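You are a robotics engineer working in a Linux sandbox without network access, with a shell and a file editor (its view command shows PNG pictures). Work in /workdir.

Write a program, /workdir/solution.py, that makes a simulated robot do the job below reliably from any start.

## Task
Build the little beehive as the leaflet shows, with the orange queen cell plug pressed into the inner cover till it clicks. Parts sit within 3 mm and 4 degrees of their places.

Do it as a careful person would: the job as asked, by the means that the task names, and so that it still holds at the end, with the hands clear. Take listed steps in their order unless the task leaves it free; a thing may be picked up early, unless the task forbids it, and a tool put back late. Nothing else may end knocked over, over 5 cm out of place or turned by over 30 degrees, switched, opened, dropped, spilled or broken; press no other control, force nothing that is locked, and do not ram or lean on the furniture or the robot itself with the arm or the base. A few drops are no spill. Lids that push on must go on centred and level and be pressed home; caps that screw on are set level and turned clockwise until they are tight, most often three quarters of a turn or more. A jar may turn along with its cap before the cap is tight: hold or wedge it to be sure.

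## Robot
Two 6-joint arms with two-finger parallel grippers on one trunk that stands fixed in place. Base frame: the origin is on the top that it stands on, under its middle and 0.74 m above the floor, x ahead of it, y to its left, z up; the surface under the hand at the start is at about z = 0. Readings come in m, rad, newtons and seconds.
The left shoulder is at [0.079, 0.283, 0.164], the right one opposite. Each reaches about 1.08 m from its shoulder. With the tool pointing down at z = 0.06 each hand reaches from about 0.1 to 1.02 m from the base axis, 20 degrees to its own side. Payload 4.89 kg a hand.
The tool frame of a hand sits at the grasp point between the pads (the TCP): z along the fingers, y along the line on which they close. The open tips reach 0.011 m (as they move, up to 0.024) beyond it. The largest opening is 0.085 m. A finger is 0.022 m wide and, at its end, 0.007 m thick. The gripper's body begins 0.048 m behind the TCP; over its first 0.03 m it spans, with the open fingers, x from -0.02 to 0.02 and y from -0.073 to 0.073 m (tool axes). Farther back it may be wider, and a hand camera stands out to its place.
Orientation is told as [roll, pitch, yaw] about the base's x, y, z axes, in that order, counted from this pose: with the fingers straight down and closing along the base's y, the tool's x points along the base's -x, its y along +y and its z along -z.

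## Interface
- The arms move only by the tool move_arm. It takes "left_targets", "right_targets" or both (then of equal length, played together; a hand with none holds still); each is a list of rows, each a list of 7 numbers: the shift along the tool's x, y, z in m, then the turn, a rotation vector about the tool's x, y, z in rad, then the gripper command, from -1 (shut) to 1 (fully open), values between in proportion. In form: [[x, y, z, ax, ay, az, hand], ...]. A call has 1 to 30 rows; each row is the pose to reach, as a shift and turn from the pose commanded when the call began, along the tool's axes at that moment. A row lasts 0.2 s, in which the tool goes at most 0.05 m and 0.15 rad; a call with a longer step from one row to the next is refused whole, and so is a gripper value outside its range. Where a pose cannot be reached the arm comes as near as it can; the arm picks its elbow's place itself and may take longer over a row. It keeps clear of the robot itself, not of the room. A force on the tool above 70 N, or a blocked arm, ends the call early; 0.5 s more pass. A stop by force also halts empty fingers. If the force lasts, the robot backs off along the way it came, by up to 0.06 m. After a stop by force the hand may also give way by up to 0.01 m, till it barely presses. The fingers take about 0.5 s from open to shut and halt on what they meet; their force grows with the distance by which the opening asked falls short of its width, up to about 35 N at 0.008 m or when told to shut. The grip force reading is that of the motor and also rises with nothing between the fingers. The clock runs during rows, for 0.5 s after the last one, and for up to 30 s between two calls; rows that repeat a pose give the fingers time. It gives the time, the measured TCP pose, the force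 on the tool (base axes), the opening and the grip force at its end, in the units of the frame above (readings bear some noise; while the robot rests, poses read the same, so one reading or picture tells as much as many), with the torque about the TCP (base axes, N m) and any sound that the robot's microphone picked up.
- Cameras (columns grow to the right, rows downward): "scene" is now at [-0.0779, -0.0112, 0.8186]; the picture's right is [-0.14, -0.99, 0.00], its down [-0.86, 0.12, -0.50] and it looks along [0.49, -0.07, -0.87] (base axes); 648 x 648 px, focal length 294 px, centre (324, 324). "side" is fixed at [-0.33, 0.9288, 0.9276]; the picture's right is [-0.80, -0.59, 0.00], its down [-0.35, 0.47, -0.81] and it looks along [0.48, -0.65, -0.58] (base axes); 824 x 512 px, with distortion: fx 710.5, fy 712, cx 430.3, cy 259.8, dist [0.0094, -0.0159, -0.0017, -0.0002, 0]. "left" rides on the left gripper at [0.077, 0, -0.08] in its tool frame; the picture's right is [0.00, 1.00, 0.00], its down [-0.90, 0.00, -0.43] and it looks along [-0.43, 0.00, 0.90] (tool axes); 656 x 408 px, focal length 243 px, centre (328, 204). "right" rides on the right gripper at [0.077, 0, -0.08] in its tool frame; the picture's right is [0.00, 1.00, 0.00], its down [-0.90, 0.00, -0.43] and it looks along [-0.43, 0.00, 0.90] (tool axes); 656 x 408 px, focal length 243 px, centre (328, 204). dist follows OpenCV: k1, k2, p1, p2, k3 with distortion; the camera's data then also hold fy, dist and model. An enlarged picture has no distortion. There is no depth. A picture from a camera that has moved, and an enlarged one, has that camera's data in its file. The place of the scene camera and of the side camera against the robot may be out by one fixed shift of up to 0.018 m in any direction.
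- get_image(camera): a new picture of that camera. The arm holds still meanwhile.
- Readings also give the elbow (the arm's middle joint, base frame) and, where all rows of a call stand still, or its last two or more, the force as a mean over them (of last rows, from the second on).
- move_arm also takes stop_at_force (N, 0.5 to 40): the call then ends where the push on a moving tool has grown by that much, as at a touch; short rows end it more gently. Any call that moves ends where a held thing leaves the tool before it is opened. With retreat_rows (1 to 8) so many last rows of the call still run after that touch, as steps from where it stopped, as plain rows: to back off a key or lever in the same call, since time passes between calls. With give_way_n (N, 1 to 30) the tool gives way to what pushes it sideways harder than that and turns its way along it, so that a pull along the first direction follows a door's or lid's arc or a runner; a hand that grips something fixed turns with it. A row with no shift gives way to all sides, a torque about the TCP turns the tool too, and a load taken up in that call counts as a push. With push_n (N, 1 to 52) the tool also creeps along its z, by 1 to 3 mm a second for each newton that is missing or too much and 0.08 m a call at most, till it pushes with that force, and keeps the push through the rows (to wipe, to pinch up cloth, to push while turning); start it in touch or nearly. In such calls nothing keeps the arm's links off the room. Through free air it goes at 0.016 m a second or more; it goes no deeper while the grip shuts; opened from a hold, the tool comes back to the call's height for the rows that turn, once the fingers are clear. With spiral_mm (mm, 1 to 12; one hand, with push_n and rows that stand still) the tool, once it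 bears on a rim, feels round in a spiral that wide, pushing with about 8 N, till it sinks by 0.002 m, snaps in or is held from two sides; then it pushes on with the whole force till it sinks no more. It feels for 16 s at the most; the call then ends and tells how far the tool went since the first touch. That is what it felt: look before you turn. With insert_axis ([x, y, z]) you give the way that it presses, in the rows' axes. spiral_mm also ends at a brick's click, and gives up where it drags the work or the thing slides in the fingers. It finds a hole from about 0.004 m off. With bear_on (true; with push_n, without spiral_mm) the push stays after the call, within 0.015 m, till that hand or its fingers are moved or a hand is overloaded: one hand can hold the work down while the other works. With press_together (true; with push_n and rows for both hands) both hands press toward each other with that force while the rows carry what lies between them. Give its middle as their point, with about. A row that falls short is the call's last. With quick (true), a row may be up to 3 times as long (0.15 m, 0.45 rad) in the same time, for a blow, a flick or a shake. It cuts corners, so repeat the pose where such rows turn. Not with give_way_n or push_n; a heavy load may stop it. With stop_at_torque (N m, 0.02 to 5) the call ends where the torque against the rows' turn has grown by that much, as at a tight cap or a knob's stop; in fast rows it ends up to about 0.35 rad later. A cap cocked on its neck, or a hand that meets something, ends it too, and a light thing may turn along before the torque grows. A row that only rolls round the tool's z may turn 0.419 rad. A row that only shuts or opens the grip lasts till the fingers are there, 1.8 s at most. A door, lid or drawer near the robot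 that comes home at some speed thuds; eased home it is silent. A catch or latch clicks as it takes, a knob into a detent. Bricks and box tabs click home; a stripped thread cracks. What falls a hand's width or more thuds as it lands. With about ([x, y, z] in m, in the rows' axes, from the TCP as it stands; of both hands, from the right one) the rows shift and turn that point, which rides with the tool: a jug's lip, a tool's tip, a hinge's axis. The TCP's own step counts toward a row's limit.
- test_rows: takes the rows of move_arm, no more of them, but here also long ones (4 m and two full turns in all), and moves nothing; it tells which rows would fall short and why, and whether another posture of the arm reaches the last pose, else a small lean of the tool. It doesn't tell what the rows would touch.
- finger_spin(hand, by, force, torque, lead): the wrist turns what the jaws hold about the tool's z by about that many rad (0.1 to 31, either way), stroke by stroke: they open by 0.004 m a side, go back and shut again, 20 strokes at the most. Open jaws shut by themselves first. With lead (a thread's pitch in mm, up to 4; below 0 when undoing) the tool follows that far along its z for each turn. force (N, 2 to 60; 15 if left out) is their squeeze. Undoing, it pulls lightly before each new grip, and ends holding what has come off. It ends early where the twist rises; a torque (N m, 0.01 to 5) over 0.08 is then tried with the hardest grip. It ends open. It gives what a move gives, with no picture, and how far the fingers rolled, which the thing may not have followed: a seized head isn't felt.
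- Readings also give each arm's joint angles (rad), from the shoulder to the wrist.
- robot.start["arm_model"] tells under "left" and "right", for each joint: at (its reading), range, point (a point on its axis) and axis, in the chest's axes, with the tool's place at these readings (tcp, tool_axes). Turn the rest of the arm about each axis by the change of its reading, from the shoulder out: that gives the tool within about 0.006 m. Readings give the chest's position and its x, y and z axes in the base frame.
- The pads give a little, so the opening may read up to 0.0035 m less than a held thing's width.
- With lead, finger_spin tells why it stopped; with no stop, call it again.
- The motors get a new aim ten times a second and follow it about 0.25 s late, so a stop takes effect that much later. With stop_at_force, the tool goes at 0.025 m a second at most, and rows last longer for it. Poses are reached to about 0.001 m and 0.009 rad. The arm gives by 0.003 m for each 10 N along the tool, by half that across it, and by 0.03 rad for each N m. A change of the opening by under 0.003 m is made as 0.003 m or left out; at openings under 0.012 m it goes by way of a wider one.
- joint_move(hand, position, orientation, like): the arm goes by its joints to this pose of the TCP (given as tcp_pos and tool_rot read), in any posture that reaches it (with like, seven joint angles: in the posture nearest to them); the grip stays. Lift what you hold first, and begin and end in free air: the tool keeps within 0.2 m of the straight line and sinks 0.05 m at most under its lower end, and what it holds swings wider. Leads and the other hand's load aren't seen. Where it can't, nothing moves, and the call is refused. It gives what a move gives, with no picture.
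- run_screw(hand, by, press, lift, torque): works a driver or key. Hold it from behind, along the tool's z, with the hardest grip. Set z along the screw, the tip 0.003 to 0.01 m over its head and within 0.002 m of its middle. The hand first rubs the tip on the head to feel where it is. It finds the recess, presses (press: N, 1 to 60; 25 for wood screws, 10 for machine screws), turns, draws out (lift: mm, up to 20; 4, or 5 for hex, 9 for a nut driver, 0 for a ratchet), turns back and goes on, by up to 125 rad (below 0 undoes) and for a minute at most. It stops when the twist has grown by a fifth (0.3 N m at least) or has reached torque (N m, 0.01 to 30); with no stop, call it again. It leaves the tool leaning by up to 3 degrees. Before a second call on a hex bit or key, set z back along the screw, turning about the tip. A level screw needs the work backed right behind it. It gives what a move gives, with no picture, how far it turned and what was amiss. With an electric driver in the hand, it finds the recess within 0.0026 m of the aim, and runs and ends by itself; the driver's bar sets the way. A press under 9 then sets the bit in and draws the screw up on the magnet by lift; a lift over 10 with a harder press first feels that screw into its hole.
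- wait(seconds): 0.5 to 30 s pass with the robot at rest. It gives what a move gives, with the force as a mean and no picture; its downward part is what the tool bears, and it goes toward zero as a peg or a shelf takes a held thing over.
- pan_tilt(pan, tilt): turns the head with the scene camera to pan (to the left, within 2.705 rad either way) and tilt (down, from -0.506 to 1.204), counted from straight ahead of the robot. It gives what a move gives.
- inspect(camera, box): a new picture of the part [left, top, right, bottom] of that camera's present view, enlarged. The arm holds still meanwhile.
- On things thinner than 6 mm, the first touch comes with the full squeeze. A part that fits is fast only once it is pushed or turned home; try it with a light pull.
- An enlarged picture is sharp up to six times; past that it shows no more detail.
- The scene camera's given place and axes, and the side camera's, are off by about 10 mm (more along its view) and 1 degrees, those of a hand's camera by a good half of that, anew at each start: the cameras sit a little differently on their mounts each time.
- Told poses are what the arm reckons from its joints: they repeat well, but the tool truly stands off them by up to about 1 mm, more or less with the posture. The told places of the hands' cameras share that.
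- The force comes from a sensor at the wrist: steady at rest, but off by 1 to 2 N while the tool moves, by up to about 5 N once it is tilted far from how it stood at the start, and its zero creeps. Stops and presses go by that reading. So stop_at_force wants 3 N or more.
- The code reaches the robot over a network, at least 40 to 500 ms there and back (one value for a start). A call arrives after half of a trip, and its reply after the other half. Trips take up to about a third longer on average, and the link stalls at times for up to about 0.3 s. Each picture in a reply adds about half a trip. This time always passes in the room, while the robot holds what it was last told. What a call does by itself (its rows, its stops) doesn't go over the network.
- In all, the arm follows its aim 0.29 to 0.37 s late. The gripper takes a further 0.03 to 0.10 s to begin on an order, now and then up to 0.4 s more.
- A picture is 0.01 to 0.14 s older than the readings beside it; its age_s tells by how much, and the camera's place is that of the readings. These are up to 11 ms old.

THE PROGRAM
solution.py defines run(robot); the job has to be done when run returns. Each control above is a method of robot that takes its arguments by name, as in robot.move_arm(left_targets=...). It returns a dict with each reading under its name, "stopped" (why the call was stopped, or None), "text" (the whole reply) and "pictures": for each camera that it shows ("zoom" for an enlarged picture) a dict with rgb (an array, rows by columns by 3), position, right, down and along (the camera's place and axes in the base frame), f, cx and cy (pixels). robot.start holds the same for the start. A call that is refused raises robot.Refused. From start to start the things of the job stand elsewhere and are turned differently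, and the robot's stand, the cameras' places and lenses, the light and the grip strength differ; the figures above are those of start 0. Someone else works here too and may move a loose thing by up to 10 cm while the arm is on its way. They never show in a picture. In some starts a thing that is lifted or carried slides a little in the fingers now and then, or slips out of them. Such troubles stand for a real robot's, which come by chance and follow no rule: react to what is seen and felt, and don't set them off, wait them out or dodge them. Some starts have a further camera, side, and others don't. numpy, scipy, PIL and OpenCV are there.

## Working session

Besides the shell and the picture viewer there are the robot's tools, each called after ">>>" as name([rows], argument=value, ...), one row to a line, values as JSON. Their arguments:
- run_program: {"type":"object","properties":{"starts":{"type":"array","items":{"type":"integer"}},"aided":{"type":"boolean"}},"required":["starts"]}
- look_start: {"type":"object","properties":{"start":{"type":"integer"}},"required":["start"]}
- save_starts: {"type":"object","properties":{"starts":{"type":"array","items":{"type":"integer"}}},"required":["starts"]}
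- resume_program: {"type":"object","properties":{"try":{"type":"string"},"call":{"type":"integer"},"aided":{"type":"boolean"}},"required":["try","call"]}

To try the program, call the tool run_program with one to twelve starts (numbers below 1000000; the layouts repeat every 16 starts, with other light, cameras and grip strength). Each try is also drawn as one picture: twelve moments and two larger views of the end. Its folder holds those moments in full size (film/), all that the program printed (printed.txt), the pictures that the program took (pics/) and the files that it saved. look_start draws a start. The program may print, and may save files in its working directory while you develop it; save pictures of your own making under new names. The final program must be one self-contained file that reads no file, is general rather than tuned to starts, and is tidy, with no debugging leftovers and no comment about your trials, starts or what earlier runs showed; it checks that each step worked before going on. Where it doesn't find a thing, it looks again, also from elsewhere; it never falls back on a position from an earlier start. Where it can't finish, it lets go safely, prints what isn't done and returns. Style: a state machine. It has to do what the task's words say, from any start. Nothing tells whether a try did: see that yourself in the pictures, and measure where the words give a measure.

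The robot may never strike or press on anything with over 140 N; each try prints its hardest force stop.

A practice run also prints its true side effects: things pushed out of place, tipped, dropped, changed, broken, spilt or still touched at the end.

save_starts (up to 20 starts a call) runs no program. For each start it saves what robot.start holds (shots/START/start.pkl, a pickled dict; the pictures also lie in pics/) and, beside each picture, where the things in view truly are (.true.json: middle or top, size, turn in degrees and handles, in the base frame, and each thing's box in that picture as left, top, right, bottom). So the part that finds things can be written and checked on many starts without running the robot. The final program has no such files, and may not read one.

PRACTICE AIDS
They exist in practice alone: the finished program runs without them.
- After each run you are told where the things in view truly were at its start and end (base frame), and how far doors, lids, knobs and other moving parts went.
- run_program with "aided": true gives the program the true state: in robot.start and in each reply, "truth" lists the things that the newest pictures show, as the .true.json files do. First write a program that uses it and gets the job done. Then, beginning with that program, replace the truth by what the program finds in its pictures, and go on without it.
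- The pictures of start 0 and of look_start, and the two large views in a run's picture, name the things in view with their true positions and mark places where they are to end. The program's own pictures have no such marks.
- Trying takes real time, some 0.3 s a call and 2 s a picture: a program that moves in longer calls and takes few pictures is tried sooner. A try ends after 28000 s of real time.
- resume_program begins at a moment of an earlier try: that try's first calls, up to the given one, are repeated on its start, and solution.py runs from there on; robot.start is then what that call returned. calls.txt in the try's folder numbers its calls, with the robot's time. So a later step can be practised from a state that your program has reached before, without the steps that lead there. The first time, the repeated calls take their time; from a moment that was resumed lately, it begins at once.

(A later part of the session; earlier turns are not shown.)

```bash
cd /workdir && cat src/30_body* src/40_views*; cat tmp/sw.txt
```

```text
# ---------------------------------------------------------------- the robot's body
# Joint vectors leave out the arm's dummy third joint. Functions take whole batches of them.

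SIDES = {'left': 1, 'right': -1}
OTHER = {'left': 'right', 'right': 'left'}
BASE_X, BASE_Y, SHOULDER_Z = 0.06, 0.42, 0.164
UPPER_ARM, FOREARM, WRIST_ASIDE, WRIST_AHEAD, TOOL_LENGTH = 0.425, 0.392, 0.134, 0.1, 0.242
JOINT_LOW = np.array([-2.2, -1.55, 0.3, -1.05, 0.35, -2.93])
JOINT_HIGH = np.array([1.5, 1.85, 2.8, 4.65, 2.79, 2.93])
JOINT_LEVER = np.array([0.6, 0.6, 0.45, 0.3, 0.3, 0.12])
WIDEST, PAD_LENGTH = 0.085, 0.0375
FINGERS_DOWN = pose(rotation=np.diag([-1.0, 1.0, -1.0]))
CAMERA = pose((0.077, 0, -0.08), np.array([[0, -0.9026, -0.4304], [1, 0, 0], [0, -0.4304, 0.9026]]))


def links(hand, joints):
    """The poses of an arm's six links; the last is the tool's."""
    side, q = SIDES[hand], np.atleast_2d(joints).T
    shoulder = shift(BASE_X, side * BASE_Y, SHOULDER_Z) @ turns(2, -side * q[0])
    upper = shoulder @ turns(1, q[1])
    fore = upper @ shift(z=UPPER_ARM) @ turns(1, q[2])
    wrist = fore @ shift(z=FOREARM) @ turns(1, -q[3])
    flange = wrist @ shift(WRIST_AHEAD, -side * WRIST_ASIDE) @ turns(0, side * (q[4] - math.pi / 2))
    return shoulder, upper, fore, wrist, flange, flange @ turns(2, side * q[5]) @ shift(z=-TOOL_LENGTH) @ FINGERS_DOWN


def joints_for(hand, tools):
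    """The elbow-up joints for tool poses; NaN where there are none."""
    side, tools = SIDES[hand], np.reshape(tools, (-1, 4, 4))
    x, y, z = (tools[:, :3, 3] - TOOL_LENGTH * tools[:, :3, 2] - (BASE_X, side * BASE_Y, SHOULDER_Z)).T
    with np.errstate(invalid='ignore'):
        ahead = np.sqrt(x * x + y * y - WRIST_ASIDE ** 2)
        pan = np.arctan2(y, x) + side * np.arctan2(WRIST_ASIDE, ahead)
        rest = turns(2, -pan) @ tools @ FINGERS_DOWN
        pitch = np.arctan2(rest[:, 0, 2], rest[:, 2, 2])
        roll, spin = -np.arcsin(rest[:, 1, 2]), np.arctan2(rest[:, 1, 0], rest[:, 1, 1])
        ahead, z = ahead - WRIST_AHEAD * np.cos(pitch), z + WRIST_AHEAD * np.sin(pitch)
        elbow = np.arccos((ahead ** 2 + z ** 2 - UPPER_ARM ** 2 - FOREARM ** 2) / (2 * UPPER_ARM * FOREARM))
        lift = np.arctan2(ahead, z) - np.arctan2(FOREARM * np.sin(elbow), UPPER_ARM + FOREARM * np.cos(elbow))
        joints = np.c_[-side * pan, lift, elbow, lift + elbow - pitch, math.pi / 2 + side * roll, side * spin]
        joints[~((joints >= JOINT_LOW) & (joints <= JOINT_HIGH)).all(axis=1)] = np.nan
    return joints


def wrist_reach(joints):
    """How far the wrist is ahead of the shoulder's upright axis, near which the arm would swing wildly."""
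    _, lift, elbow, wrist = joints.T[:4]
    return UPPER_ARM * np.sin(lift) + FOREARM * np.sin(lift + elbow) + WRIST_AHEAD * np.cos(lift + elbow - wrist)


def tip_of(opening):
    """How far the fingertips reach beyond the TCP."""
    return math.sqrt(0.0575 ** 2 - (opening / 2 - 0.0055) ** 2) - 0.033


def rod(start, end, radius, spacing=0.8):
    """Balls (x, y, z, radius) in a row."""
    count = math.ceil(np.linalg.norm(np.subtract(end, start)) / (spacing * radius)) + 1
    return np.c_[np.linspace(start, end, count), np.full(count, radius)]


MAST = np.vstack([rod((0, 0, 0), (0, 0, 0.06), 0.055), rod((-0.08, 0, 0.09), (0.045, 0, 0.09), 0.034),
                  rod((-0.005, 0, 0.11), (-0.165, 0, 0.82), 0.024)])


@functools.cache
def arm_balls(hand):
    """Balls that wrap each link but the tool, in that link's frame."""
    y = -SIDES[hand]
    return (np.vstack([rod((0, 0, -0.13), (0, 0, 0.02), 0.068), rod((0, 0.04 * y, 0), (0, 0.16 * y, 0), 0.064, 0.4)]),
            rod((0, 0.138 * y, 0), (0, 0.138 * y, 0.42), 0.058),
            np.vstack([rod((0, 0.01 * y, 0), (0, 0.15 * y, 0), 0.068), rod((0, 0.007 * y, 0.06), (0, 0.007 * y, 0.36), 0.048)]),
            np.vstack([rod((0, -0.015 * y, 0), (0, 0.1 * y, 0), 0.048), rod((-0.015, 0.134 * y, 0), (0.07, 0.134 * y, 0), 0.048)]),
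            rod((0, 0, 0.02), (0, 0, -0.09), 0.048))


@functools.cache
def hand_balls(opening_mm):
    """Balls that wrap the gripper and its camera, in the tool's frame."""
    half, tip = opening_mm * MM / 2, tip_of(opening_mm * MM)
    knuckle, joint = (0.056 + 0.15 * half, -0.064 - 0.5 * half), (half + 0.0255, tip - 0.051)
    balls = [rod((0, 0, -0.13), (0, 0, -0.1), 0.042), rod((-0.043, 0, -0.112), (-0.043, 0, -0.096), 0.019),
             rod((0.045, 0, -0.114), (0.081, 0, -0.098), 0.02)]
    for y in (-1, 1):
        balls.append(rod((0, y * (half + 0.007), tip - 0.012), (0, y * (half + 0.007), tip - 0.028), 0.0066, 1.3))
        balls.append(rod((-0.007, y * 0.009, -0.059), (0.007, y * 0.009, -0.059), 0.011, 1.5))
        for x in np.linspace(-0.0075, 0.0075, 3):
            balls.append(rod((x, y * (half + 0.0037), tip - 0.0032), (x, y * (half + 0.0037), tip - 0.034), 0.0037, 1.8))
        for x in (-0.007, 0.007):
            balls.append(rod((x, y * (half + 0.009), tip - 0.037), (x, y * joint[0], joint[1]), 0.007, 1.5))
            balls.append(rod((x, y * joint[0], joint[1] - 0.01), (x, y * knuckle[0], knuckle[1]), 0.009, 1.6))
        for x in (-0.012, 0.012):
            balls.append(rod((x, y * (half + 0.0075), tip - 0.046), (x, y * 0.0132, -0.065), 0.008, 1.8))
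    return np.vstack(balls)


def balls_at(frames, balls):
    """Balls carried by a batch of poses, as an array of batch x ball x (x, y, z, radius)."""
    placed = np.empty((len(frames), len(balls), 4))
    placed[..., :3] = balls[:, :3] @ frames[:, :3, :3].transpose(0, 2, 1) + frames[:, None, :3, 3]
    placed[..., 3] = balls[:, 3]
    return placed


def body_balls(hand, joints, opening):
    """One array of balls for each link of an arm."""
    return [balls_at(frames, balls) for frames, balls
            in zip(links(hand, joints), arm_balls(hand) + (hand_balls(round(opening / MM)),))]


def gap_between(first, second, far=0.06):
    """The least gap between two sets of balls, for each member of a batch; wide gaps are told as `far`."""
    def near(balls, others):
        others = others.reshape(-1, 4)
        low, high = (others[:, :3] - others[:, 3:]).min(axis=0, initial=9), (others[:, :3] + others[:, 3:]).max(axis=0, initial=-9)
        beyond = np.maximum(low - balls[..., :3], balls[..., :3] - high).max(axis=-1) - balls[..., 3]
        return balls[..., np.atleast_2d(beyond < far).any(axis=0), :]

    second = near(second, first)
    first = near(first, second)
    squares = ((first[..., :3] ** 2).sum(axis=-1)[..., None] + (second[..., :3] ** 2).sum(axis=-1)[..., None, :]
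               - 2 * first[..., :3] @ np.swapaxes(second[..., :3], -1, -2))
    return (np.sqrt(np.maximum(squares, 0)) - first[..., 3, None] - second[..., None, :, 3]).min(axis=(-1, -2), initial=far)


def meets_balls(eye, rays, reach, balls):
    """Which rays from the eye meet a ball before they have gone so far."""
    offsets = balls[:, :3] - eye
    along = np.float32(rays) @ np.float32(offsets.T)
    grazing = np.sqrt(np.float32(np.maximum(0, (offsets ** 2).sum(axis=1) - balls[:, 3] ** 2)))
    return ((along > grazing) & (along < np.reshape(reach, (-1, 1)))).any(axis=1)


# ---------------------------------------------------------------- pictures, and fitting shapes to their edges

# Colours as measured against the table's: weight, then middle and spread of brightness, warmth and greenness.
SWATCHES = (
    (TABLE, 3.0, (0.05, -0.01, 0.0), (0.2, 0.07, 0.03)),
    (TABLE, 2.0, (-0.4, 0.1, 0.01), (0.3, 0.09, 0.04)),
    (PINE, 1.0, (0.6, -0.08, 0.12), (0.14, 0.08, 0.035)),
    (PINE, 1.0, (0.35, 0.04, 0.12), (0.16, 0.07, 0.035)),
    (PINE, 0.3, (0.55, -0.24, 0.27), (0.14, 0.11, 0.09)),
    (PINE, 0.7, (-0.15, 0.18, 0.14), (0.25, 0.1, 0.05)),
    (WHITE, 1.0, (0.5, -0.37, 0.0), (0.22, 0.08, 0.035)),
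    (WHITE, 0.7, (0.1, -0.24, 0.03), (0.25, 0.09, 0.04)),
    (YELLOW, 1.0, (-0.3, 0.8, 0.7), (0.35, 0.22, 0.2)),
    (YELLOW, 1.0, (0.2, 0.42, 0.5), (0.38, 0.16, 0.14)),
    (BLUE, 1.0, (-0.25, -1.05, -0.03), (0.4, 0.2, 0.08)),
    (GREEN, 1.0, (-0.1, -0.42, 0.75), (0.5, 0.15, 0.22)),
    (RED, 1.0, (-0.1, 0.38, -0.6), (0.45, 0.13, 0.13)),
    (ORANGE, 0.7, (-0.05, 0.8, 0.03), (0.4, 0.22, 0.16)),
    (DARK, 0.6, (-0.8, 0.1, -0.1), (0.5, 0.18, 0.1)),
    (OTHER_COLOUR, 1.0, (-0.5, -0.2, 0.0), (1.0, 0.6, 0.5)),
)
COLOUR_AXES = np.array([[1 / 3, 1 / 3, 1 / 3], [1, 0, -1], [-1, 2, -1]], np.float32)


class Camera:
    """What is learnt about a camera during the job: how it sits on its mount, and its colour cast."""

    def __init__(self, name, first_picture):
        self.name, self.first_picture = name, first_picture
        self.fix = np.eye(4)
        self.doubt = np.repeat((0.012, 0.02) if name == 'scene' else (0.006, 0.01), 3)
        self.table_colour = None


def told_pose(picture):
    return pose(picture['position'], Rotation.from_matrix(np.c_[picture['right'], picture['down'], picture['along']]).as_matrix())


class View:
    """One picture, where it is told to be taken from, and the balls of the robot's body that may be in its way."""

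    def __init__(self, camera, picture, told, body):
        self.camera, self.rgb, self.told = camera, picture['rgb'], told
        self.focal, self.centre = picture['f'], np.array([picture['cx'], picture['cy']]) - 0.5
        self.size = np.array(self.rgb.shape[1::-1])
        self.body = body[np.linalg.norm(body[:, :3] - told[:3, 3], axis=1) > body[:, 3] + 0.015]

    def tones(self):
        return cv2.GaussianBlur(np.log(self.rgb.astype(np.float32) + 25), (0, 0), 0.8)

    @property
    def where(self):
        return self.told @ self.camera.fix

    def project(self, points):
        """The pixels of points, and the points in the camera's frame."""
        local = apply(inverse(self.where), points)
        return local[..., :2] / np.maximum(local[..., 2:], 1e-3) * self.focal + self.centre, local

    def rays(self, pixels):
        local = np.c_[(pixels - self.centre) / self.focal, np.ones(len(pixels))]
        return unit(local @ self.where[:3, :3].T)

    def _shades(self):
        small = cv2.resize(cv2.GaussianBlur(self.rgb, (0, 0), 0.7), None, fx=0.5, fy=0.5, interpolation=cv2.INTER_AREA)
        return np.log(small.astype(np.float32) + 8) @ COLOUR_AXES.T

    def colours(self):
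        """At half size: for each colour, how much a pixel speaks for it (up to 1) or against it."""
        shades = self._shades() - self.camera.table_colour
        chances = np.zeros((OTHER_COLOUR + 1,) + shades.shape[:2], np.float32)
        for colour, weight, middle, spread in SWATCHES:
            squares = (((shades - np.float32(middle)) / np.float32(spread)) ** 2).sum(axis=2)
            chances[colour] += np.float32(weight / np.prod(spread)) * (1 + squares / 12) ** -7.5
        chances /= chances.sum(axis=0)
        verdicts = 1.2 * chances - 0.2 - 0.6 * chances[TABLE]
        verdicts[OTHER_COLOUR] = 0
        return verdicts.astype(np.float16)

    def learn_colour_cast(self):
        spots = np.array(list(itertools.product(np.arange(0.05, 0.75, 0.015), np.arange(-0.6, 0.6, 0.015), [0])))
        pixels = (self.project(spots[self.shows(spots)])[0] / 2).astype(int)
        samples = self._shades()[pixels[:, 1], pixels[:, 0]]
        misses = np.abs((samples - np.median(samples, axis=0)) * (0.2, 1, 2)).sum(axis=1)
        self.camera.table_colour = np.median(samples[misses < np.percentile(misses, 60)], axis=0)

    def clear_of_body(self):
        """At half size: 1 where the robot is not in the picture, else 0."""
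        columns, rows = np.meshgrid(*(np.arange(3.5, length, 8) for length in self.size))
        clear = ~meets_balls(self.where[:3, 3], self.rays(np.c_[columns.ravel(), rows.ravel()]), np.inf, self.body)
        return cv2.resize(clear.reshape(rows.shape).astype(np.float32), self.colours.shape[:0:-1])

    def shows(self, points):
        """Which points lie in the picture and not behind the robot."""
        pixels, local = self.project(points)
        seen = (local[:, 2] > 0.02) & ((pixels > 3) & (pixels < self.size - 4)).all(axis=1)
        eye = self.where[:3, 3]
        seen[seen] = ~meets_balls(eye, unit(points[seen] - eye), np.linalg.norm(local[seen], axis=1), self.body)
        return seen

    def in_sight(self, shape, where, points, others):
        """Which of a shape's points lie in the picture with nothing before them."""
        eye, placed = self.where[:3, 3], apply(where, points)
        seen = self.shows(placed)
        seen[seen] = ~shape.hides(apply(inverse(where), eye), points[seen], -0.1 * MM)
        for other in others:
            back = inverse(other.where)
            seen[seen] = ~other.shape.hides(apply(back, eye), apply(back, placed[seen]), 0.3 * MM)
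        return seen


class Edges:
    """The edges of a placed shape that a view should show, and the picture's own edges beside them."""

    def __init__(self, view, shape, where, others, reach, most=600):
        facing = np.einsum('ijk,ik->ij', shape.edge_normals,
                           apply(inverse(where), view.where[:3, 3]) - shape.edge_points) > 0
        chosen = np.flatnonzero(np.where(shape.edge_sharp, facing.any(axis=1), facing[:, 0] != facing[:, 1]))
        share = max(1, len(chosen) / most)
        chosen = chosen[:most][view.in_sight(shape, where, shape.edge_points[chosen[:most]], others)]
        self.view, self.points, self.lengths = view, shape.edge_points[chosen], share * shape.edge_lengths[chosen]
        self.outline = facing[chosen, 0] != facing[chosen, 1]
        self.pixels, local = view.project(apply(where, self.points))
        ahead = unit(view.project(apply(where, self.points + 1e-4 * shape.edge_tangents[chosen]))[0] - self.pixels)
        self.across = ahead[:, ::-1] * (-1, 1)
        self.pixel_size = (np.median(local[:, 2]) if len(chosen) else 1.0) / view.focal
        self.reach = int(np.clip(reach / self.pixel_size, 3, 60))
        self.offsets, self.strengths = self._peaks(ahead)

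    def _peaks(self, ahead):
        steps = np.arange(-self.reach - 2, self.reach + 3)
        profile = np.zeros((len(ahead), len(steps), 3), np.float32)
        for aside in (-2, 0, 2) if len(ahead) else ():
            spots = (self.pixels + aside * ahead)[:, None] + self.across[:, None] * steps[:, None]
            profile += cv2.remap(self.view.tones, spots.astype(np.float32), None, cv2.INTER_LINEAR,
                                 borderMode=cv2.BORDER_REPLICATE) / 3
        slope = np.linalg.norm(profile[:, 2:] - profile[:, :-2], axis=2)
        before, here, after = slope[:, :-2], slope[:, 1:-1], slope[:, 2:]
        offsets = steps[2:-2] + 0.5 * (before - after) / np.minimum(before - 2 * here + after, -1e-6)
        return offsets, np.where((here > before) & (here >= after), np.clip((here - 0.03) / 0.12, 0, 1), 0)

    def pull(self, where, width):
        """For each point: how far its best edge lies (px), how much that counts, and its place for the camera."""
        pixels, local = self.view.project(apply(where, self.points))
        misses = self.offsets - np.einsum('ij,ij->i', pixels - self.pixels, self.across)[:, None]
        weights = self.strengths / (1 + (misses / width) ** 2) ** 2
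        best = np.arange(len(pixels)), weights.argmax(axis=1)
        return misses[best], weights[best], local


def adjust(sightings, reaches, others=(), cameras=()):
    """Moves things, and the given cameras, till the things' edges lie on those in the views.

    A sighting is (thing, views, pivot, spread): the thing may stray from its present pose by
    about the six spreads along and about the axes of the pivot, a pose in the thing's frame.
    """
    things = [thing for thing, _, _, _ in sightings]
    priors = [thing.where for thing in things]
    count = 6 * (len(things) + len(cameras))
    stiffness = 1 / np.concatenate([spread for *_, spread in sightings] + [camera.doubt for camera in cameras]) ** 2
    for reach in reaches:
        found = [(k, Edges(view, thing.shape, thing.where, [t for t in (*things, *others) if t is not thing], reach))
                 for k, (thing, views, _, _) in enumerate(sightings) for view in views]
        for narrowing in (0.7, 0.55, 0.4, 0.3):
            strayed = [twist(inverse(prior @ pivot) @ thing.where @ pivot)
                       for prior, (thing, _, pivot, _) in zip(priors, sightings)]
            strayed = np.concatenate(strayed + [twist(camera.fix) for camera in cameras])
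            normal, right = np.diag(stiffness), -stiffness * strayed
            for k, edges in found:
                thing, _, pivot, _ = sightings[k]
                misses, weights, local = edges.pull(thing.where, max(0.8, narrowing * edges.reach))
                slopes = np.c_[edges.across, -np.einsum('ij,ij->i', edges.across, local[:, :2] / local[:, 2:])]
                slopes *= edges.view.focal / local[:, 2:]
                pushes = slopes @ edges.view.where[:3, :3].T @ (thing.where @ pivot)[:3, :3]
                rows = np.zeros((len(local), count))
                rows[:, 6 * k:6 * k + 6] = np.c_[pushes, np.cross(apply(inverse(pivot), edges.points), pushes)]
                if edges.view.camera in cameras:
                    column = 6 * (len(things) + cameras.index(edges.view.camera))
                    rows[:, column:column + 6] = -np.c_[slopes, np.cross(local, slopes)]
                weights = weights / (1 + (1.5 * MM / edges.pixel_size) ** 2) / max(1, len(local) / 200)
                normal += rows.T @ (rows * weights[:, None])
                right += rows.T @ (weights * misses)
            steps = np.linalg.solve(normal, right).reshape(-1, 6)
            for (thing, _, pivot, _), step in zip(sightings, steps):
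                thing.where = thing.where @ pivot @ from_twist(step) @ inverse(pivot)
            for camera, step in zip(cameras, steps[len(things):]):
                camera.fix = camera.fix @ from_twist(step)
SWATCHES = (
    (TABLE, 2.8, (0.06, -0.06, -0.01), (0.21, 0.06, 0.03)),
    (TABLE, 2.2, (-0.09, 0.02, 0.01), (0.24, 0.06, 0.03)),
    (PINE, 0.8, (0.58, -0.15, 0.11), (0.14, 0.06, 0.03)),
    (PINE, 0.9, (0.47, -0.05, 0.12), (0.14, 0.05, 0.03)),
    (PINE, 0.7, (0.28, 0.06, 0.12), (0.14, 0.05, 0.03)),
    (PINE, 0.6, (-0.19, 0.15, 0.13), (0.33, 0.17, 0.06)),
    (WHITE, 0.7, (0.5, -0.36, 0.0), (0.19, 0.05, 0.03)),
    (WHITE, 0.5, (0.34, -0.48, -0.04), (0.39, 0.06, 0.03)),
    (WHITE, 0.5, (0.03, -0.19, 0.03), (0.34, 0.13, 0.04)),
    (YELLOW, 0.7, (-0.01, 0.44, 0.51), (0.5, 0.17, 0.14)),
    (YELLOW, 0.5, (-0.18, 1.01, 0.95), (0.24, 0.13, 0.11)),
    (YELLOW, 0.8, (-0.2, 0.73, 0.71), (0.31, 0.12, 0.08)),
    (BLUE, 0.5, (-0.12, -1.08, 0.0), (0.33, 0.12, 0.04)),
    (BLUE, 0.5, (-0.44, -0.93, -0.08), (0.37, 0.28, 0.06)),
    (GREEN, 0.5, (0.16, -0.53, 0.67), (0.27, 0.15, 0.24)),
    (GREEN, 0.5, (-0.46, -0.52, 0.98), (0.27, 0.16, 0.12)),
    (RED, 1.0, (-0.1, 0.32, -0.63), (0.29, 0.1, 0.07)),
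    (ORANGE, 0.2, (0.14, 0.62, 0.04), (0.18, 0.12, 0.08)),
    (ORANGE, 0.2, (0.05, 0.41, -0.09), (0.38, 0.15, 0.08)),
    (ORANGE, 0.3, (-0.3, 0.89, 0.09), (0.33, 0.14, 0.11)),
    (ORANGE, 0.2, (-0.35, 1.18, 0.28), (0.27, 0.16, 0.13)),
    (OTHER_COLOUR, 1.0, (-0.5, -0.2, 0.0), (1.0, 0.6, 0.5)),
    (OTHER_COLOUR, 0.6, (-0.8, 0.1, -0.1), (0.5, 0.18, 0.1)),
)
```

```bash
cd /workdir && cat src/45_search* src/50_room*
```

```text
# ---------------------------------------------------------------- searching pictures for things

EDGE_WORTH = 0.01
LEVEL = np.array([1, 1, 1e-3, 1e-3, 1e-3, 1])


class Clues:
    """What a view says about a shape, less what other things account for; scores many poses at once."""

    def __init__(self, view, shape, others):
        self.view, self.shape = view, shape
        self.palette, self.face_layers = np.unique(shape.face_colours, return_inverse=True)
        self.verdicts = view.colours[self.palette].astype(np.float32)
        clear = view.clear_of_body()
        self.free = clear.copy()
        for other in others:
            for piece in other.shape.pieces:
                pixels, local = view.project(apply(other.where, piece.corners))
                if local[:, 2].min() > 0.02:
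                    outline = cv2.convexHull(np.int32(pixels / 2 + 0.25))
                    cv2.fillConvexPoly(self.free, outline, 0)
                    for colour, layer in zip(self.palette, self.verdicts):
                        if colour == piece.colour or other.kind == 'leaflet':
                            cv2.fillConvexPoly(layer, outline, -0.1)
        self.verdicts *= clear
        self.maps = None

    def marks(self, colour):
        """The pixels that show a colour, and about how much surface they stand for."""
        layer = cv2.blur(self.verdicts[list(self.palette).index(colour)], (2, 2))
        rays = self.view.rays(2.0 * np.argwhere(layer > 0.4)[:, ::-1] + 0.5)
        eye = self.view.where[:3, 3]
        spots = eye + rays * (eye[2] - 0.05) / np.maximum(-rays[:, 2:], 1e-3)
        on_table = (np.abs(spots[:, :2] - (0.4, 0)) < (0.44, 0.85)).all(axis=1)
        return rays[on_table], (((spots[on_table] - eye) @ self.view.where[:3, 2] * 2 / self.view.focal) ** 2)

    def coarsen(self, grain, distance):
        """Prepares maps whose pixels cover the grain at that distance, with a border that says nothing."""
        size = np.round(self.view.size * min(0.7, distance / (self.view.focal * grain))).astype(int)
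        tones = cv2.resize(self.view.tones, size, interpolation=cv2.INTER_AREA)
        dx, dy = cv2.Sobel(tones, -1, 1, 0, scale=1 / 8), cv2.Sobel(tones, -1, 0, 1, scale=1 / 8)
        straight, slant = (dx * dx - dy * dy).sum(axis=2), 2 * (dx * dy).sum(axis=2)
        free = 0.4 + 0.6 * cv2.resize(self.free, size, interpolation=cv2.INTER_AREA)
        strength = free / (np.hypot(straight, slant) + 0.08 ** 2)
        layers = [cv2.resize(layer, size, interpolation=cv2.INTER_AREA) for layer in self.verdicts]
        layers += [straight * strength, slant * strength]
        self.maps = np.pad([cv2.GaussianBlur(layer, (0, 0), 0.8) for layer in layers], ((0, 0), (1, 1), (1, 1)))

    def _cells(self, local):
        rows, columns = self.maps.shape[1:]
        scale = (np.array([columns, rows]) - 2) / self.view.size
        nearness = 1 / np.maximum(local[:, 2], 0.01)
        u, v = (np.clip(local[:, k] * nearness * float(self.view.focal * scale[k])
                        + float((self.view.centre[k] + 0.5) * scale[k] + 1), 0, limit - 1).astype(np.int32)
                for k, limit in enumerate((columns, rows)))
        return v * columns + u

    def scores(self, poses, faces=300, edges=200):
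        shape, maps = self.shape, self.maps.reshape(len(self.maps), -1)
        local = np.float32(inverse(self.view.where) @ poses)
        axes, origins = local[:, :3, :3], local[:, :3, 3:]
        eyes = -(axes * origins).sum(axis=1)

        def facing(points, normals):
            return eyes @ np.float32(normals.T) - np.float32((points * normals).sum(axis=1))

        points = shape.face_points[:faces]
        verdicts = maps[self.face_layers[:faces], self._cells(axes @ np.float32(points.T) + origins)]
        total = (np.maximum(facing(points, shape.face_normals[:faces]), 0) * verdicts).mean(axis=1)
        total *= shape.face_area * len(shape.face_points) / np.linalg.norm(eyes - shape.middle, axis=1)

        points, normals = shape.edge_points[:edges], shape.edge_normals[:edges]
        first, second = facing(points, normals[:, 0]) > 0, facing(points, normals[:, 1]) > 0
        shown = (first != second) | (first & shape.edge_sharp[:edges])
        places, tangents = axes @ np.float32(points.T) + origins, axes @ np.float32(shape.edge_tangents[:edges].T)
        x = places[:, 1] * tangents[:, 2] - places[:, 2] * tangents[:, 1]
        y = places[:, 2] * tangents[:, 0] - places[:, 0] * tangents[:, 2]
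        cells = self._cells(places)
        match = (maps[-2, cells] * (x * x - y * y) + maps[-1, cells] * 2 * x * y) / (x * x + y * y + 1e-12)
        worth = min(EDGE_WORTH, shape.radius / 6) * len(shape.edge_points) / len(points)
        return total + worth * (shown * match) @ shape.edge_lengths[:edges]


def stances(kind, count, random, fallen):
    """Random poses over the origin in which a thing may stand, or lie if it has fallen."""
    shape = SHAPES[kind]
    yaws = turns(2, random.uniform(0, 2 * math.pi, count))
    if not fallen and kind != 'plug':
        return shift(z=MARKS[kind][1] * MM) @ yaws
    if kind == 'plug':
        sides = np.array([turn(x=-75 * DEG)] * 5 + [turn(x=math.pi)])
    else:
        sides = from_twist(np.c_[np.zeros((24, 3)), Rotation.create_group('O').as_rotvec()])
    leans = random.normal(size=(count, 2)) * random.choice((0.0, 0.15, 0.5), (count, 1)) * fallen
    poses = yaws @ from_twist(np.c_[np.zeros((count, 3)), leans, np.zeros(count)]) @ random.choice(sides, count)
    poses[:, 2, 3] = -(poses[:, 2, :3] @ shape.corners.T).min(axis=1)
    poses[:, 2, 3] += fallen * random.choice((0, 0, 0.01, 0.025, 0.05, 0.14), count)
    return poses


def guesses(kind, clues, count, random, fallen):
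    """Poses that put some point of the thing's telling colour on a pixel of that colour."""
    shape, colour = SHAPES[kind], MARKS[kind][0]
    found = []
    for clue in clues:
        rays, areas = clue.marks(colour)
        if len(rays):
            rays, eye = random.choice(rays, count, p=areas / areas.sum()), clue.view.where[:3, 3]
            poses = stances(kind, count, random, fallen)
            points = random.choice(shape.face_points[shape.face_colours == colour], count)
            points = np.einsum('ijk,ik->ij', poses[:, :3, :3], points) + poses[:, :3, 3]
            poses[:, :3, 3] += eye + rays * (points[:, 2:] - eye[2]) / rays[:, 2:] - points
            found.append(poses)
    return np.concatenate(found) if found else np.zeros((0, 4, 4))


def climb(clues, poses, pivot, spread, random, climbers=40, keep=3):
    """Lets the best of some poses climb to better scores; gives the best few that differ."""
    shape, count = clues[0].shape, 16
    best = None
    for grain, strides in ((1, (1, 0.7, 0.5)), (0.5, (0.4, 0.3, 0.2)), (0.25, (0.15, 0.1, 0.06))):
        for clue in clues:
            places = poses[:, :3, :3] @ shape.middle + poses[:, :3, 3]
            distance = np.median(np.linalg.norm(places - clue.view.where[:3, 3], axis=1))
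            clue.coarsen(grain * min(0.005, shape.radius / 8), distance)
        if best is None:
            best = np.concatenate([sum(clue.scores(part, 100, 60) for clue in clues)
                                   for part in np.array_split(poses, 1 + len(poses) // 2000)])
        poses = poses[np.argsort(-best)[:climbers]]
        for stride in strides:
            steps = random.normal(size=(len(poses) * count, 6)) * spread * stride * (random.random((len(poses) * count, 6)) < 0.6)
            steps[::count] = 0
            tries = np.repeat(poses, count, axis=0) @ pivot @ from_twist(steps) @ inverse(pivot)
            sunk = np.maximum(0, -0.003 - tries[:, 2, 3] - (tries[:, 2, :3] @ shape.corners.T).min(axis=1))
            scores = (sum(clue.scores(tries) for clue in clues) - sunk * shape.radius * len(clues)).reshape(-1, count)
            poses, best = tries.reshape(-1, count, 4, 4)[np.arange(len(poses)), scores.argmax(axis=1)], scores.max(axis=1)
        climbers, count = math.ceil(climbers / 2), count + 8
    chosen = []
    for candidate in poses[np.argsort(-best)]:
        if all(mismatch(shape, candidate, other) > 0.005 for other in chosen):
            chosen.append(candidate)
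    return chosen[:keep]


def mismatch(shape, first, second):
    """How far the corners of a shape's bounding box in one pose lie from the nearest ones in another."""
    gaps = apply(first, shape.box.corners)[:, None] - apply(second, shape.box.corners)
    return np.linalg.norm(gaps, axis=2).min(axis=1).max()


class Agreement:
    """How well views bear out a thing's pose: shares of its edges and of its colours, and how much of it they show."""

    def __init__(self, thing, views, others):
        shape, sums = thing.shape, np.zeros(4)
        for view in views:
            edges = Edges(view, shape, thing.where, others, 0.003)
            matched = edges.pull(thing.where, max(2, 0.002 / edges.pixel_size))[1]
            eye = apply(inverse(thing.where), view.where[:3, 3])
            facing = np.einsum('ij,ij->i', shape.face_normals, unit(eye - shape.face_points))[:2000]
            chosen = np.flatnonzero((facing > 0) & (shape.face_colours[:2000] != OTHER_COLOUR))
            chosen = chosen[view.in_sight(shape, thing.where, shape.face_points[chosen], others)]
            cells = (view.project(apply(thing.where, shape.face_points[chosen]))[0] / 2 + 0.25).astype(int)
            areas = facing[chosen] * shape.face_area * len(shape.face_points) / len(facing)
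            lengths = edges.lengths * np.where(edges.outline, 1, 0.5)
            sums += (lengths @ matched, lengths.sum(),
                     areas @ view.colours[shape.face_colours[chosen], cells[:, 1], cells[:, 0]], areas.sum())
        self.edges, self.colours = sums[0] / max(sums[1], 1e-9), sums[2] / max(sums[3], 1e-9)
        self.shown = sums[1] / (5 * shape.radius)
        self.score = sums[2] + 2 * min(EDGE_WORTH, shape.radius / 6) * (sums[0] - 0.3 * sums[1])


def best_fit(thing, poses, views, others, pivot, spread):
    """Fits a thing to the views' edges from each of some poses; gives the fit that agrees best, and its agreement."""
    fits = [thing.at(where) for where in poses]
    for fit in fits:
        adjust([(fit, views, pivot, spread)], (0.005, 0.003, 0.002), others)
    return max(((fit, Agreement(fit, views, others)) for fit in fits), key=lambda pair: pair[1].score)


def freedom(kind, reach):
    """The pivot and the spreads with which a loose thing may stray by about the reach."""
    shape = SHAPES[kind]
    spread = np.repeat((reach, min(0.5, reach / shape.radius)), 3)
    return shift(*shape.middle), spread * (LEVEL if kind in ALWAYS_LEVEL else (1, 1, 0.6, 0.7, 0.7, 1))


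def find(kind, views, others, random, fallen=False):
    """Searches all of the table for a thing of some kind that is not among the others."""
    clues = [Clues(view, SHAPES[kind], others) for view in views]
    clues = sorted(clues, key=lambda clue: -clue.marks(MARKS[kind][0])[1].sum())[:5]
    poses = guesses(kind, clues, (12000 if fallen else 4000) // len(clues), random, fallen)
    if not len(poses):
        return None, None
    pivot, spread = freedom(kind, min(0.02, SHAPES[kind].radius / 4))
    poses = climb(clues, poses, pivot, spread, random, climbers=100 if fallen else 40)
    if kind in ('floor', 'frame', 'feeder', 'vent board', 'entrance board'):
        poses.append(poses[0] @ pivot @ (turn(z=math.pi) if kind == 'floor' else turn(x=math.pi)) @ inverse(pivot))
    return best_fit(Thing(kind, None), poses, [clue.view for clue in clues], others, pivot, spread)


def refind(thing, views, others, pivot, spread, random):
    """Searches round a thing's last pose, within about twice the spreads."""
    steps = random.normal(size=(1200, 6)) * spread * random.random((1200, 1)) * 1.5
    poses = thing.where @ pivot @ from_twist(steps) @ inverse(pivot)
    poses = climb([Clues(view, thing.shape, others) for view in views], poses, pivot, spread / 2, random, 12, 2)
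    return best_fit(thing, [thing.where] + poses, views, others, pivot, spread)


def seen_alone(thing, view, random):
    """The pose that a thing seems to have in one view of a camera that may sit a little askew."""
    along = unit(thing.shape.middle - apply(inverse(thing.where), view.where[:3, 3]))
    pivot = pose(thing.shape.middle, Rotation.align_vectors([along], [UP])[0].as_matrix())
    return refind(thing, [view], [], pivot, np.array([0.012, 0.012, 0.015, 0.02, 0.02, 0.03]), random)


def calibrate(camera, views, hive, spread, random):
    """Finds how a camera sits on its mount from its views of the hive, which may stray by the spread."""
    sightings = [(view, *seen_alone(hive, view, random)) for view in views]
    sightings = [(view, apply(inverse(view.where) @ seen.where, hive.shape.box.corners))
                 for view, seen, agreement in sightings if agreement.edges > 0.4]

    def misses(unknowns):
        corners = apply(hive.where @ from_twist(unknowns[6:]), hive.shape.box.corners)
        gaps = [apply(view.told @ from_twist(unknowns[:6]), local) - corners for view, local in sightings]
        return np.r_[np.ravel(gaps) / 0.002, unknowns / np.r_[camera.doubt, spread] / 2]

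    best = least_squares(misses, np.r_[twist(camera.fix), np.zeros(6)], loss='cauchy', x_scale=0.01).x
    views = [view for (view, _), gaps in zip(sightings, misses(best)[:-12].reshape(-1, 24)) if np.abs(gaps).mean() < 1]
    camera.fix, hive.where = from_twist(best[:6]), hive.where @ from_twist(best[6:])
    adjust([(hive, views, np.eye(4), spread)], (0.003, 0.002, 0.002), cameras=[camera])
    return len(views)


# ---------------------------------------------------------------- free space, and routes through it

LINK_PADDING = (0.0, 0.027, 0.014, 0.012, 0.01, 0.0)
BACK_WALL, RAIL_TOP, OVER_ALL_PARTS = 0.82, 0.45, 0.17


def solid_balls(hand, joints, opening):
    """The balls of each link, grown to what the link really pushes aside."""
    return [balls + (0, 0, 0, padding) for balls, padding in zip(body_balls(hand, joints, opening), LINK_PADDING)]


def whole_arm(hand, joints, opening):
    return np.concatenate(solid_balls(hand, joints, opening), axis=1).reshape(-1, 4)


def surface_balls(shape, where):
    """Balls without a radius that stand for the surface of a shape."""
    corners = np.vstack([piece.corners[::1 + len(piece.corners) // 16] for piece in shape.pieces])
    points = np.vstack([corners, shape.edge_points[:80], shape.face_points[:50]])
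    return np.c_[apply(where, points), np.zeros(len(points))]


class Room:
    """The things on the table and the walls round it. While some are not found, all below `level` counts as taken."""

    def __init__(self):
        self.things = []
        self.level = 0.0
        self.side_walls = (-0.5, 0.5)
        self.least_pan = dict.fromkeys(SIDES, JOINT_LOW[0])

    def all_but(self, *left_out):
        return [thing for thing in self.things if thing not in left_out]

    def gaps(self, balls, skip=(), far=0.045):
        """How far each of some balls stays from the things; wide gaps are told as `far`."""
        flat, things = balls.reshape(-1, 4), self.all_but(*skip)
        gaps = np.full(len(flat), far)
        low = np.flatnonzero(flat[:, 2] - flat[:, 3] < max([thing.corners[:, 2].max() for thing in things], default=0) + far)
        for thing in things:
            near = low[np.linalg.norm(flat[low, :3] - thing.middle, axis=1) - flat[low, 3] < thing.shape.radius + far]
            if len(near):
                gaps[near] = np.minimum(gaps[near], thing.shape.gaps(apply(inverse(thing.where), flat[near, :3]), flat[near, 3], far))
        return gaps.reshape(balls.shape[:-1])

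    def _wall_gap(self, balls):
        x, y, z, radius = np.moveaxis(balls, -1, 0)
        sideways = np.minimum(y - self.side_walls[0], self.side_walls[1] - y)
        return (np.minimum(BACK_WALL - x, np.where(x > 0.25, np.maximum(sideways, np.minimum(z - RAIL_TOP, 0.65 - x)), 1)) - radius).min(axis=-1)

    def slack(self, hand, joints, opening, load=None, skip=(), other=None):
        """The room to spare for a batch of joints, in four columns.

        They tell it for the upper arm, for the rest of the arm, for the hand and its load (balls in the
        tool's frame) among the things, and toward the balls of the other arm.
        """
        joints = np.atleast_2d(joints)
        base, upper, fore, wrist, flange, gripper = solid_balls(hand, joints, opening)
        carried = np.zeros((len(joints), 0, 4)) if load is None else balls_at(links(hand, joints)[-1], load)
        moving = np.concatenate([upper, fore, wrist, flange, gripper, carried], axis=1)
        if other is None:
            other = rod(*[(BASE_X, -SIDES[hand] * BASE_Y, z) for z in (0, SHOULDER_Z)], 0.09)
        elbow, palm = upper.shape[1], moving.shape[1] - gripper.shape[1] - carried.shape[1]
        gaps = self.gaps(moving, skip)
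        gaps[:, elbow:] = np.minimum(gaps, moving[..., 2] - moving[..., 3] - self.level)[:, elbow:]
        padded = np.concatenate([gripper, carried + (0, 0, 0, 0.015)], axis=1)
        rest = [gaps[:, elbow:palm].min(axis=1) - 0.008, self._wall_gap(moving[:, elbow:]), wrist_reach(joints) - 0.06,
                gap_between(np.concatenate([flange, padded], axis=1), np.concatenate([base, upper], axis=1)) - 0.002,
                gap_between(padded[:, padded[0, :, 3] != 0.042], fore) - 0.004, gap_between(moving, MAST) - 0.008]
        return np.c_[np.minimum(gaps[:, :elbow].min(axis=1) - 0.002, 0.1 * (joints[:, 0] - self.least_pan[hand])),
                     np.min(rest, axis=0), gaps[:, palm:].min(axis=1), gap_between(moving, other)]

    def route(self, hand, start, goal, opening, margin, random, load=None, skip=(), other=None):
        """Joint vectors that lead to the goal, over the tops of the parts if possible; None if none is found."""
        def spare(joints):
            return self.slack(hand, joints, opening, load, skip, other) - (0, 0, margin, min(margin, 0.02))

        ends = np.array([start, goal])
        at_ends = spare(ends)
        if at_ends[1, 3] < min(0.002 - min(margin, 0.02), at_ends[0, 3]):
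            return None
        lacking = np.maximum(0, (0.001, 0.001, 0.004, 0.002) - at_ends)

        def free(joints):
            travel = np.abs(joints[:, None] - ends) @ JOINT_LEVER
            allowed = np.maximum(0, lacking - travel[..., None] * (0, 0.02, 0.1, 0.1)).max(axis=1)
            return (spare(joints) + allowed >= 0).all(axis=1)

        def passable(first, second):
            count = 2 + int(np.abs(second - first) @ JOINT_LEVER / 0.02)
            way = np.linspace(first, second, count + 1)[1:-1]
            return all(free(way[k::3]).all() for k in range(min(3, len(way))))

        tools = links(hand, ends)[-1]
        front = np.vstack([hand_balls(round(opening / MM))] + ([] if load is None else [load]))
        rises = np.maximum(0, OVER_ALL_PARTS - (balls_at(tools, front) @ (0, 0, 1, -1)).min(axis=1))
        raised = joints_for(hand, [shift(z=rise + extra) @ tool for extra in (0, 0.06, 0.15) for tool, rise in zip(tools, rises)])
        nodes = np.vstack([ends, raised[np.isfinite(raised).all(axis=1)]])
        closed = set()
        for count, scatter in ((0, 0), (60, 0.3), (120, 0.7)):
            blends = random.random((count, 1))
            extra = start + blends * (goal - start) + random.normal(size=(count, 6)) * scatter * (1, 1, 1, 1, 0.6, 1)
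            extra = np.clip(extra, JOINT_LOW + 0.1, JOINT_HIGH - 0.1)
            nodes = np.vstack([nodes, extra[free(extra)]]) if count else nodes
            costs = np.linalg.norm((nodes[:, None] - nodes) * JOINT_LEVER, axis=2) + 0.05
            places = links(hand, nodes)[-1][:, :3, 3]
            for end, rise in enumerate(rises):
                sideways = np.linalg.norm(places[:, :2] - places[end, :2], axis=1)
                costs[end] = costs[:, end] = costs[end] + min(rise / 0.03, 1) * np.minimum(10 * sideways, 0.6)
            verdicts = dict.fromkeys(closed, False)
            for _ in range(70):
                for first, second in closed:
                    costs[first, second] = costs[second, first] = np.inf
                before = dijkstra(costs, indices=1, return_predecessors=True)[1]
                if before[0] < 0:
                    break
                path = [0]
                while path[-1] != 1:
                    path.append(before[path[-1]])
                for leg in itertools.pairwise(path):
                    if leg not in verdicts:
                        verdicts[leg] = passable(*nodes[list(leg)])
                    if not verdicts[leg]:
                        closed.add(leg)
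                        break
                else:
                    return nodes[path[1:]]
        return None

    def unhidden(self, eye, points):
        """Which points no thing hides from the eye."""
        seen = np.ones(len(points), bool)
        for thing in self.things:
            back = inverse(thing.where)
            seen &= ~thing.shape.hides(apply(back, eye), apply(back, points), -1.5 * MM)
        return seen
```

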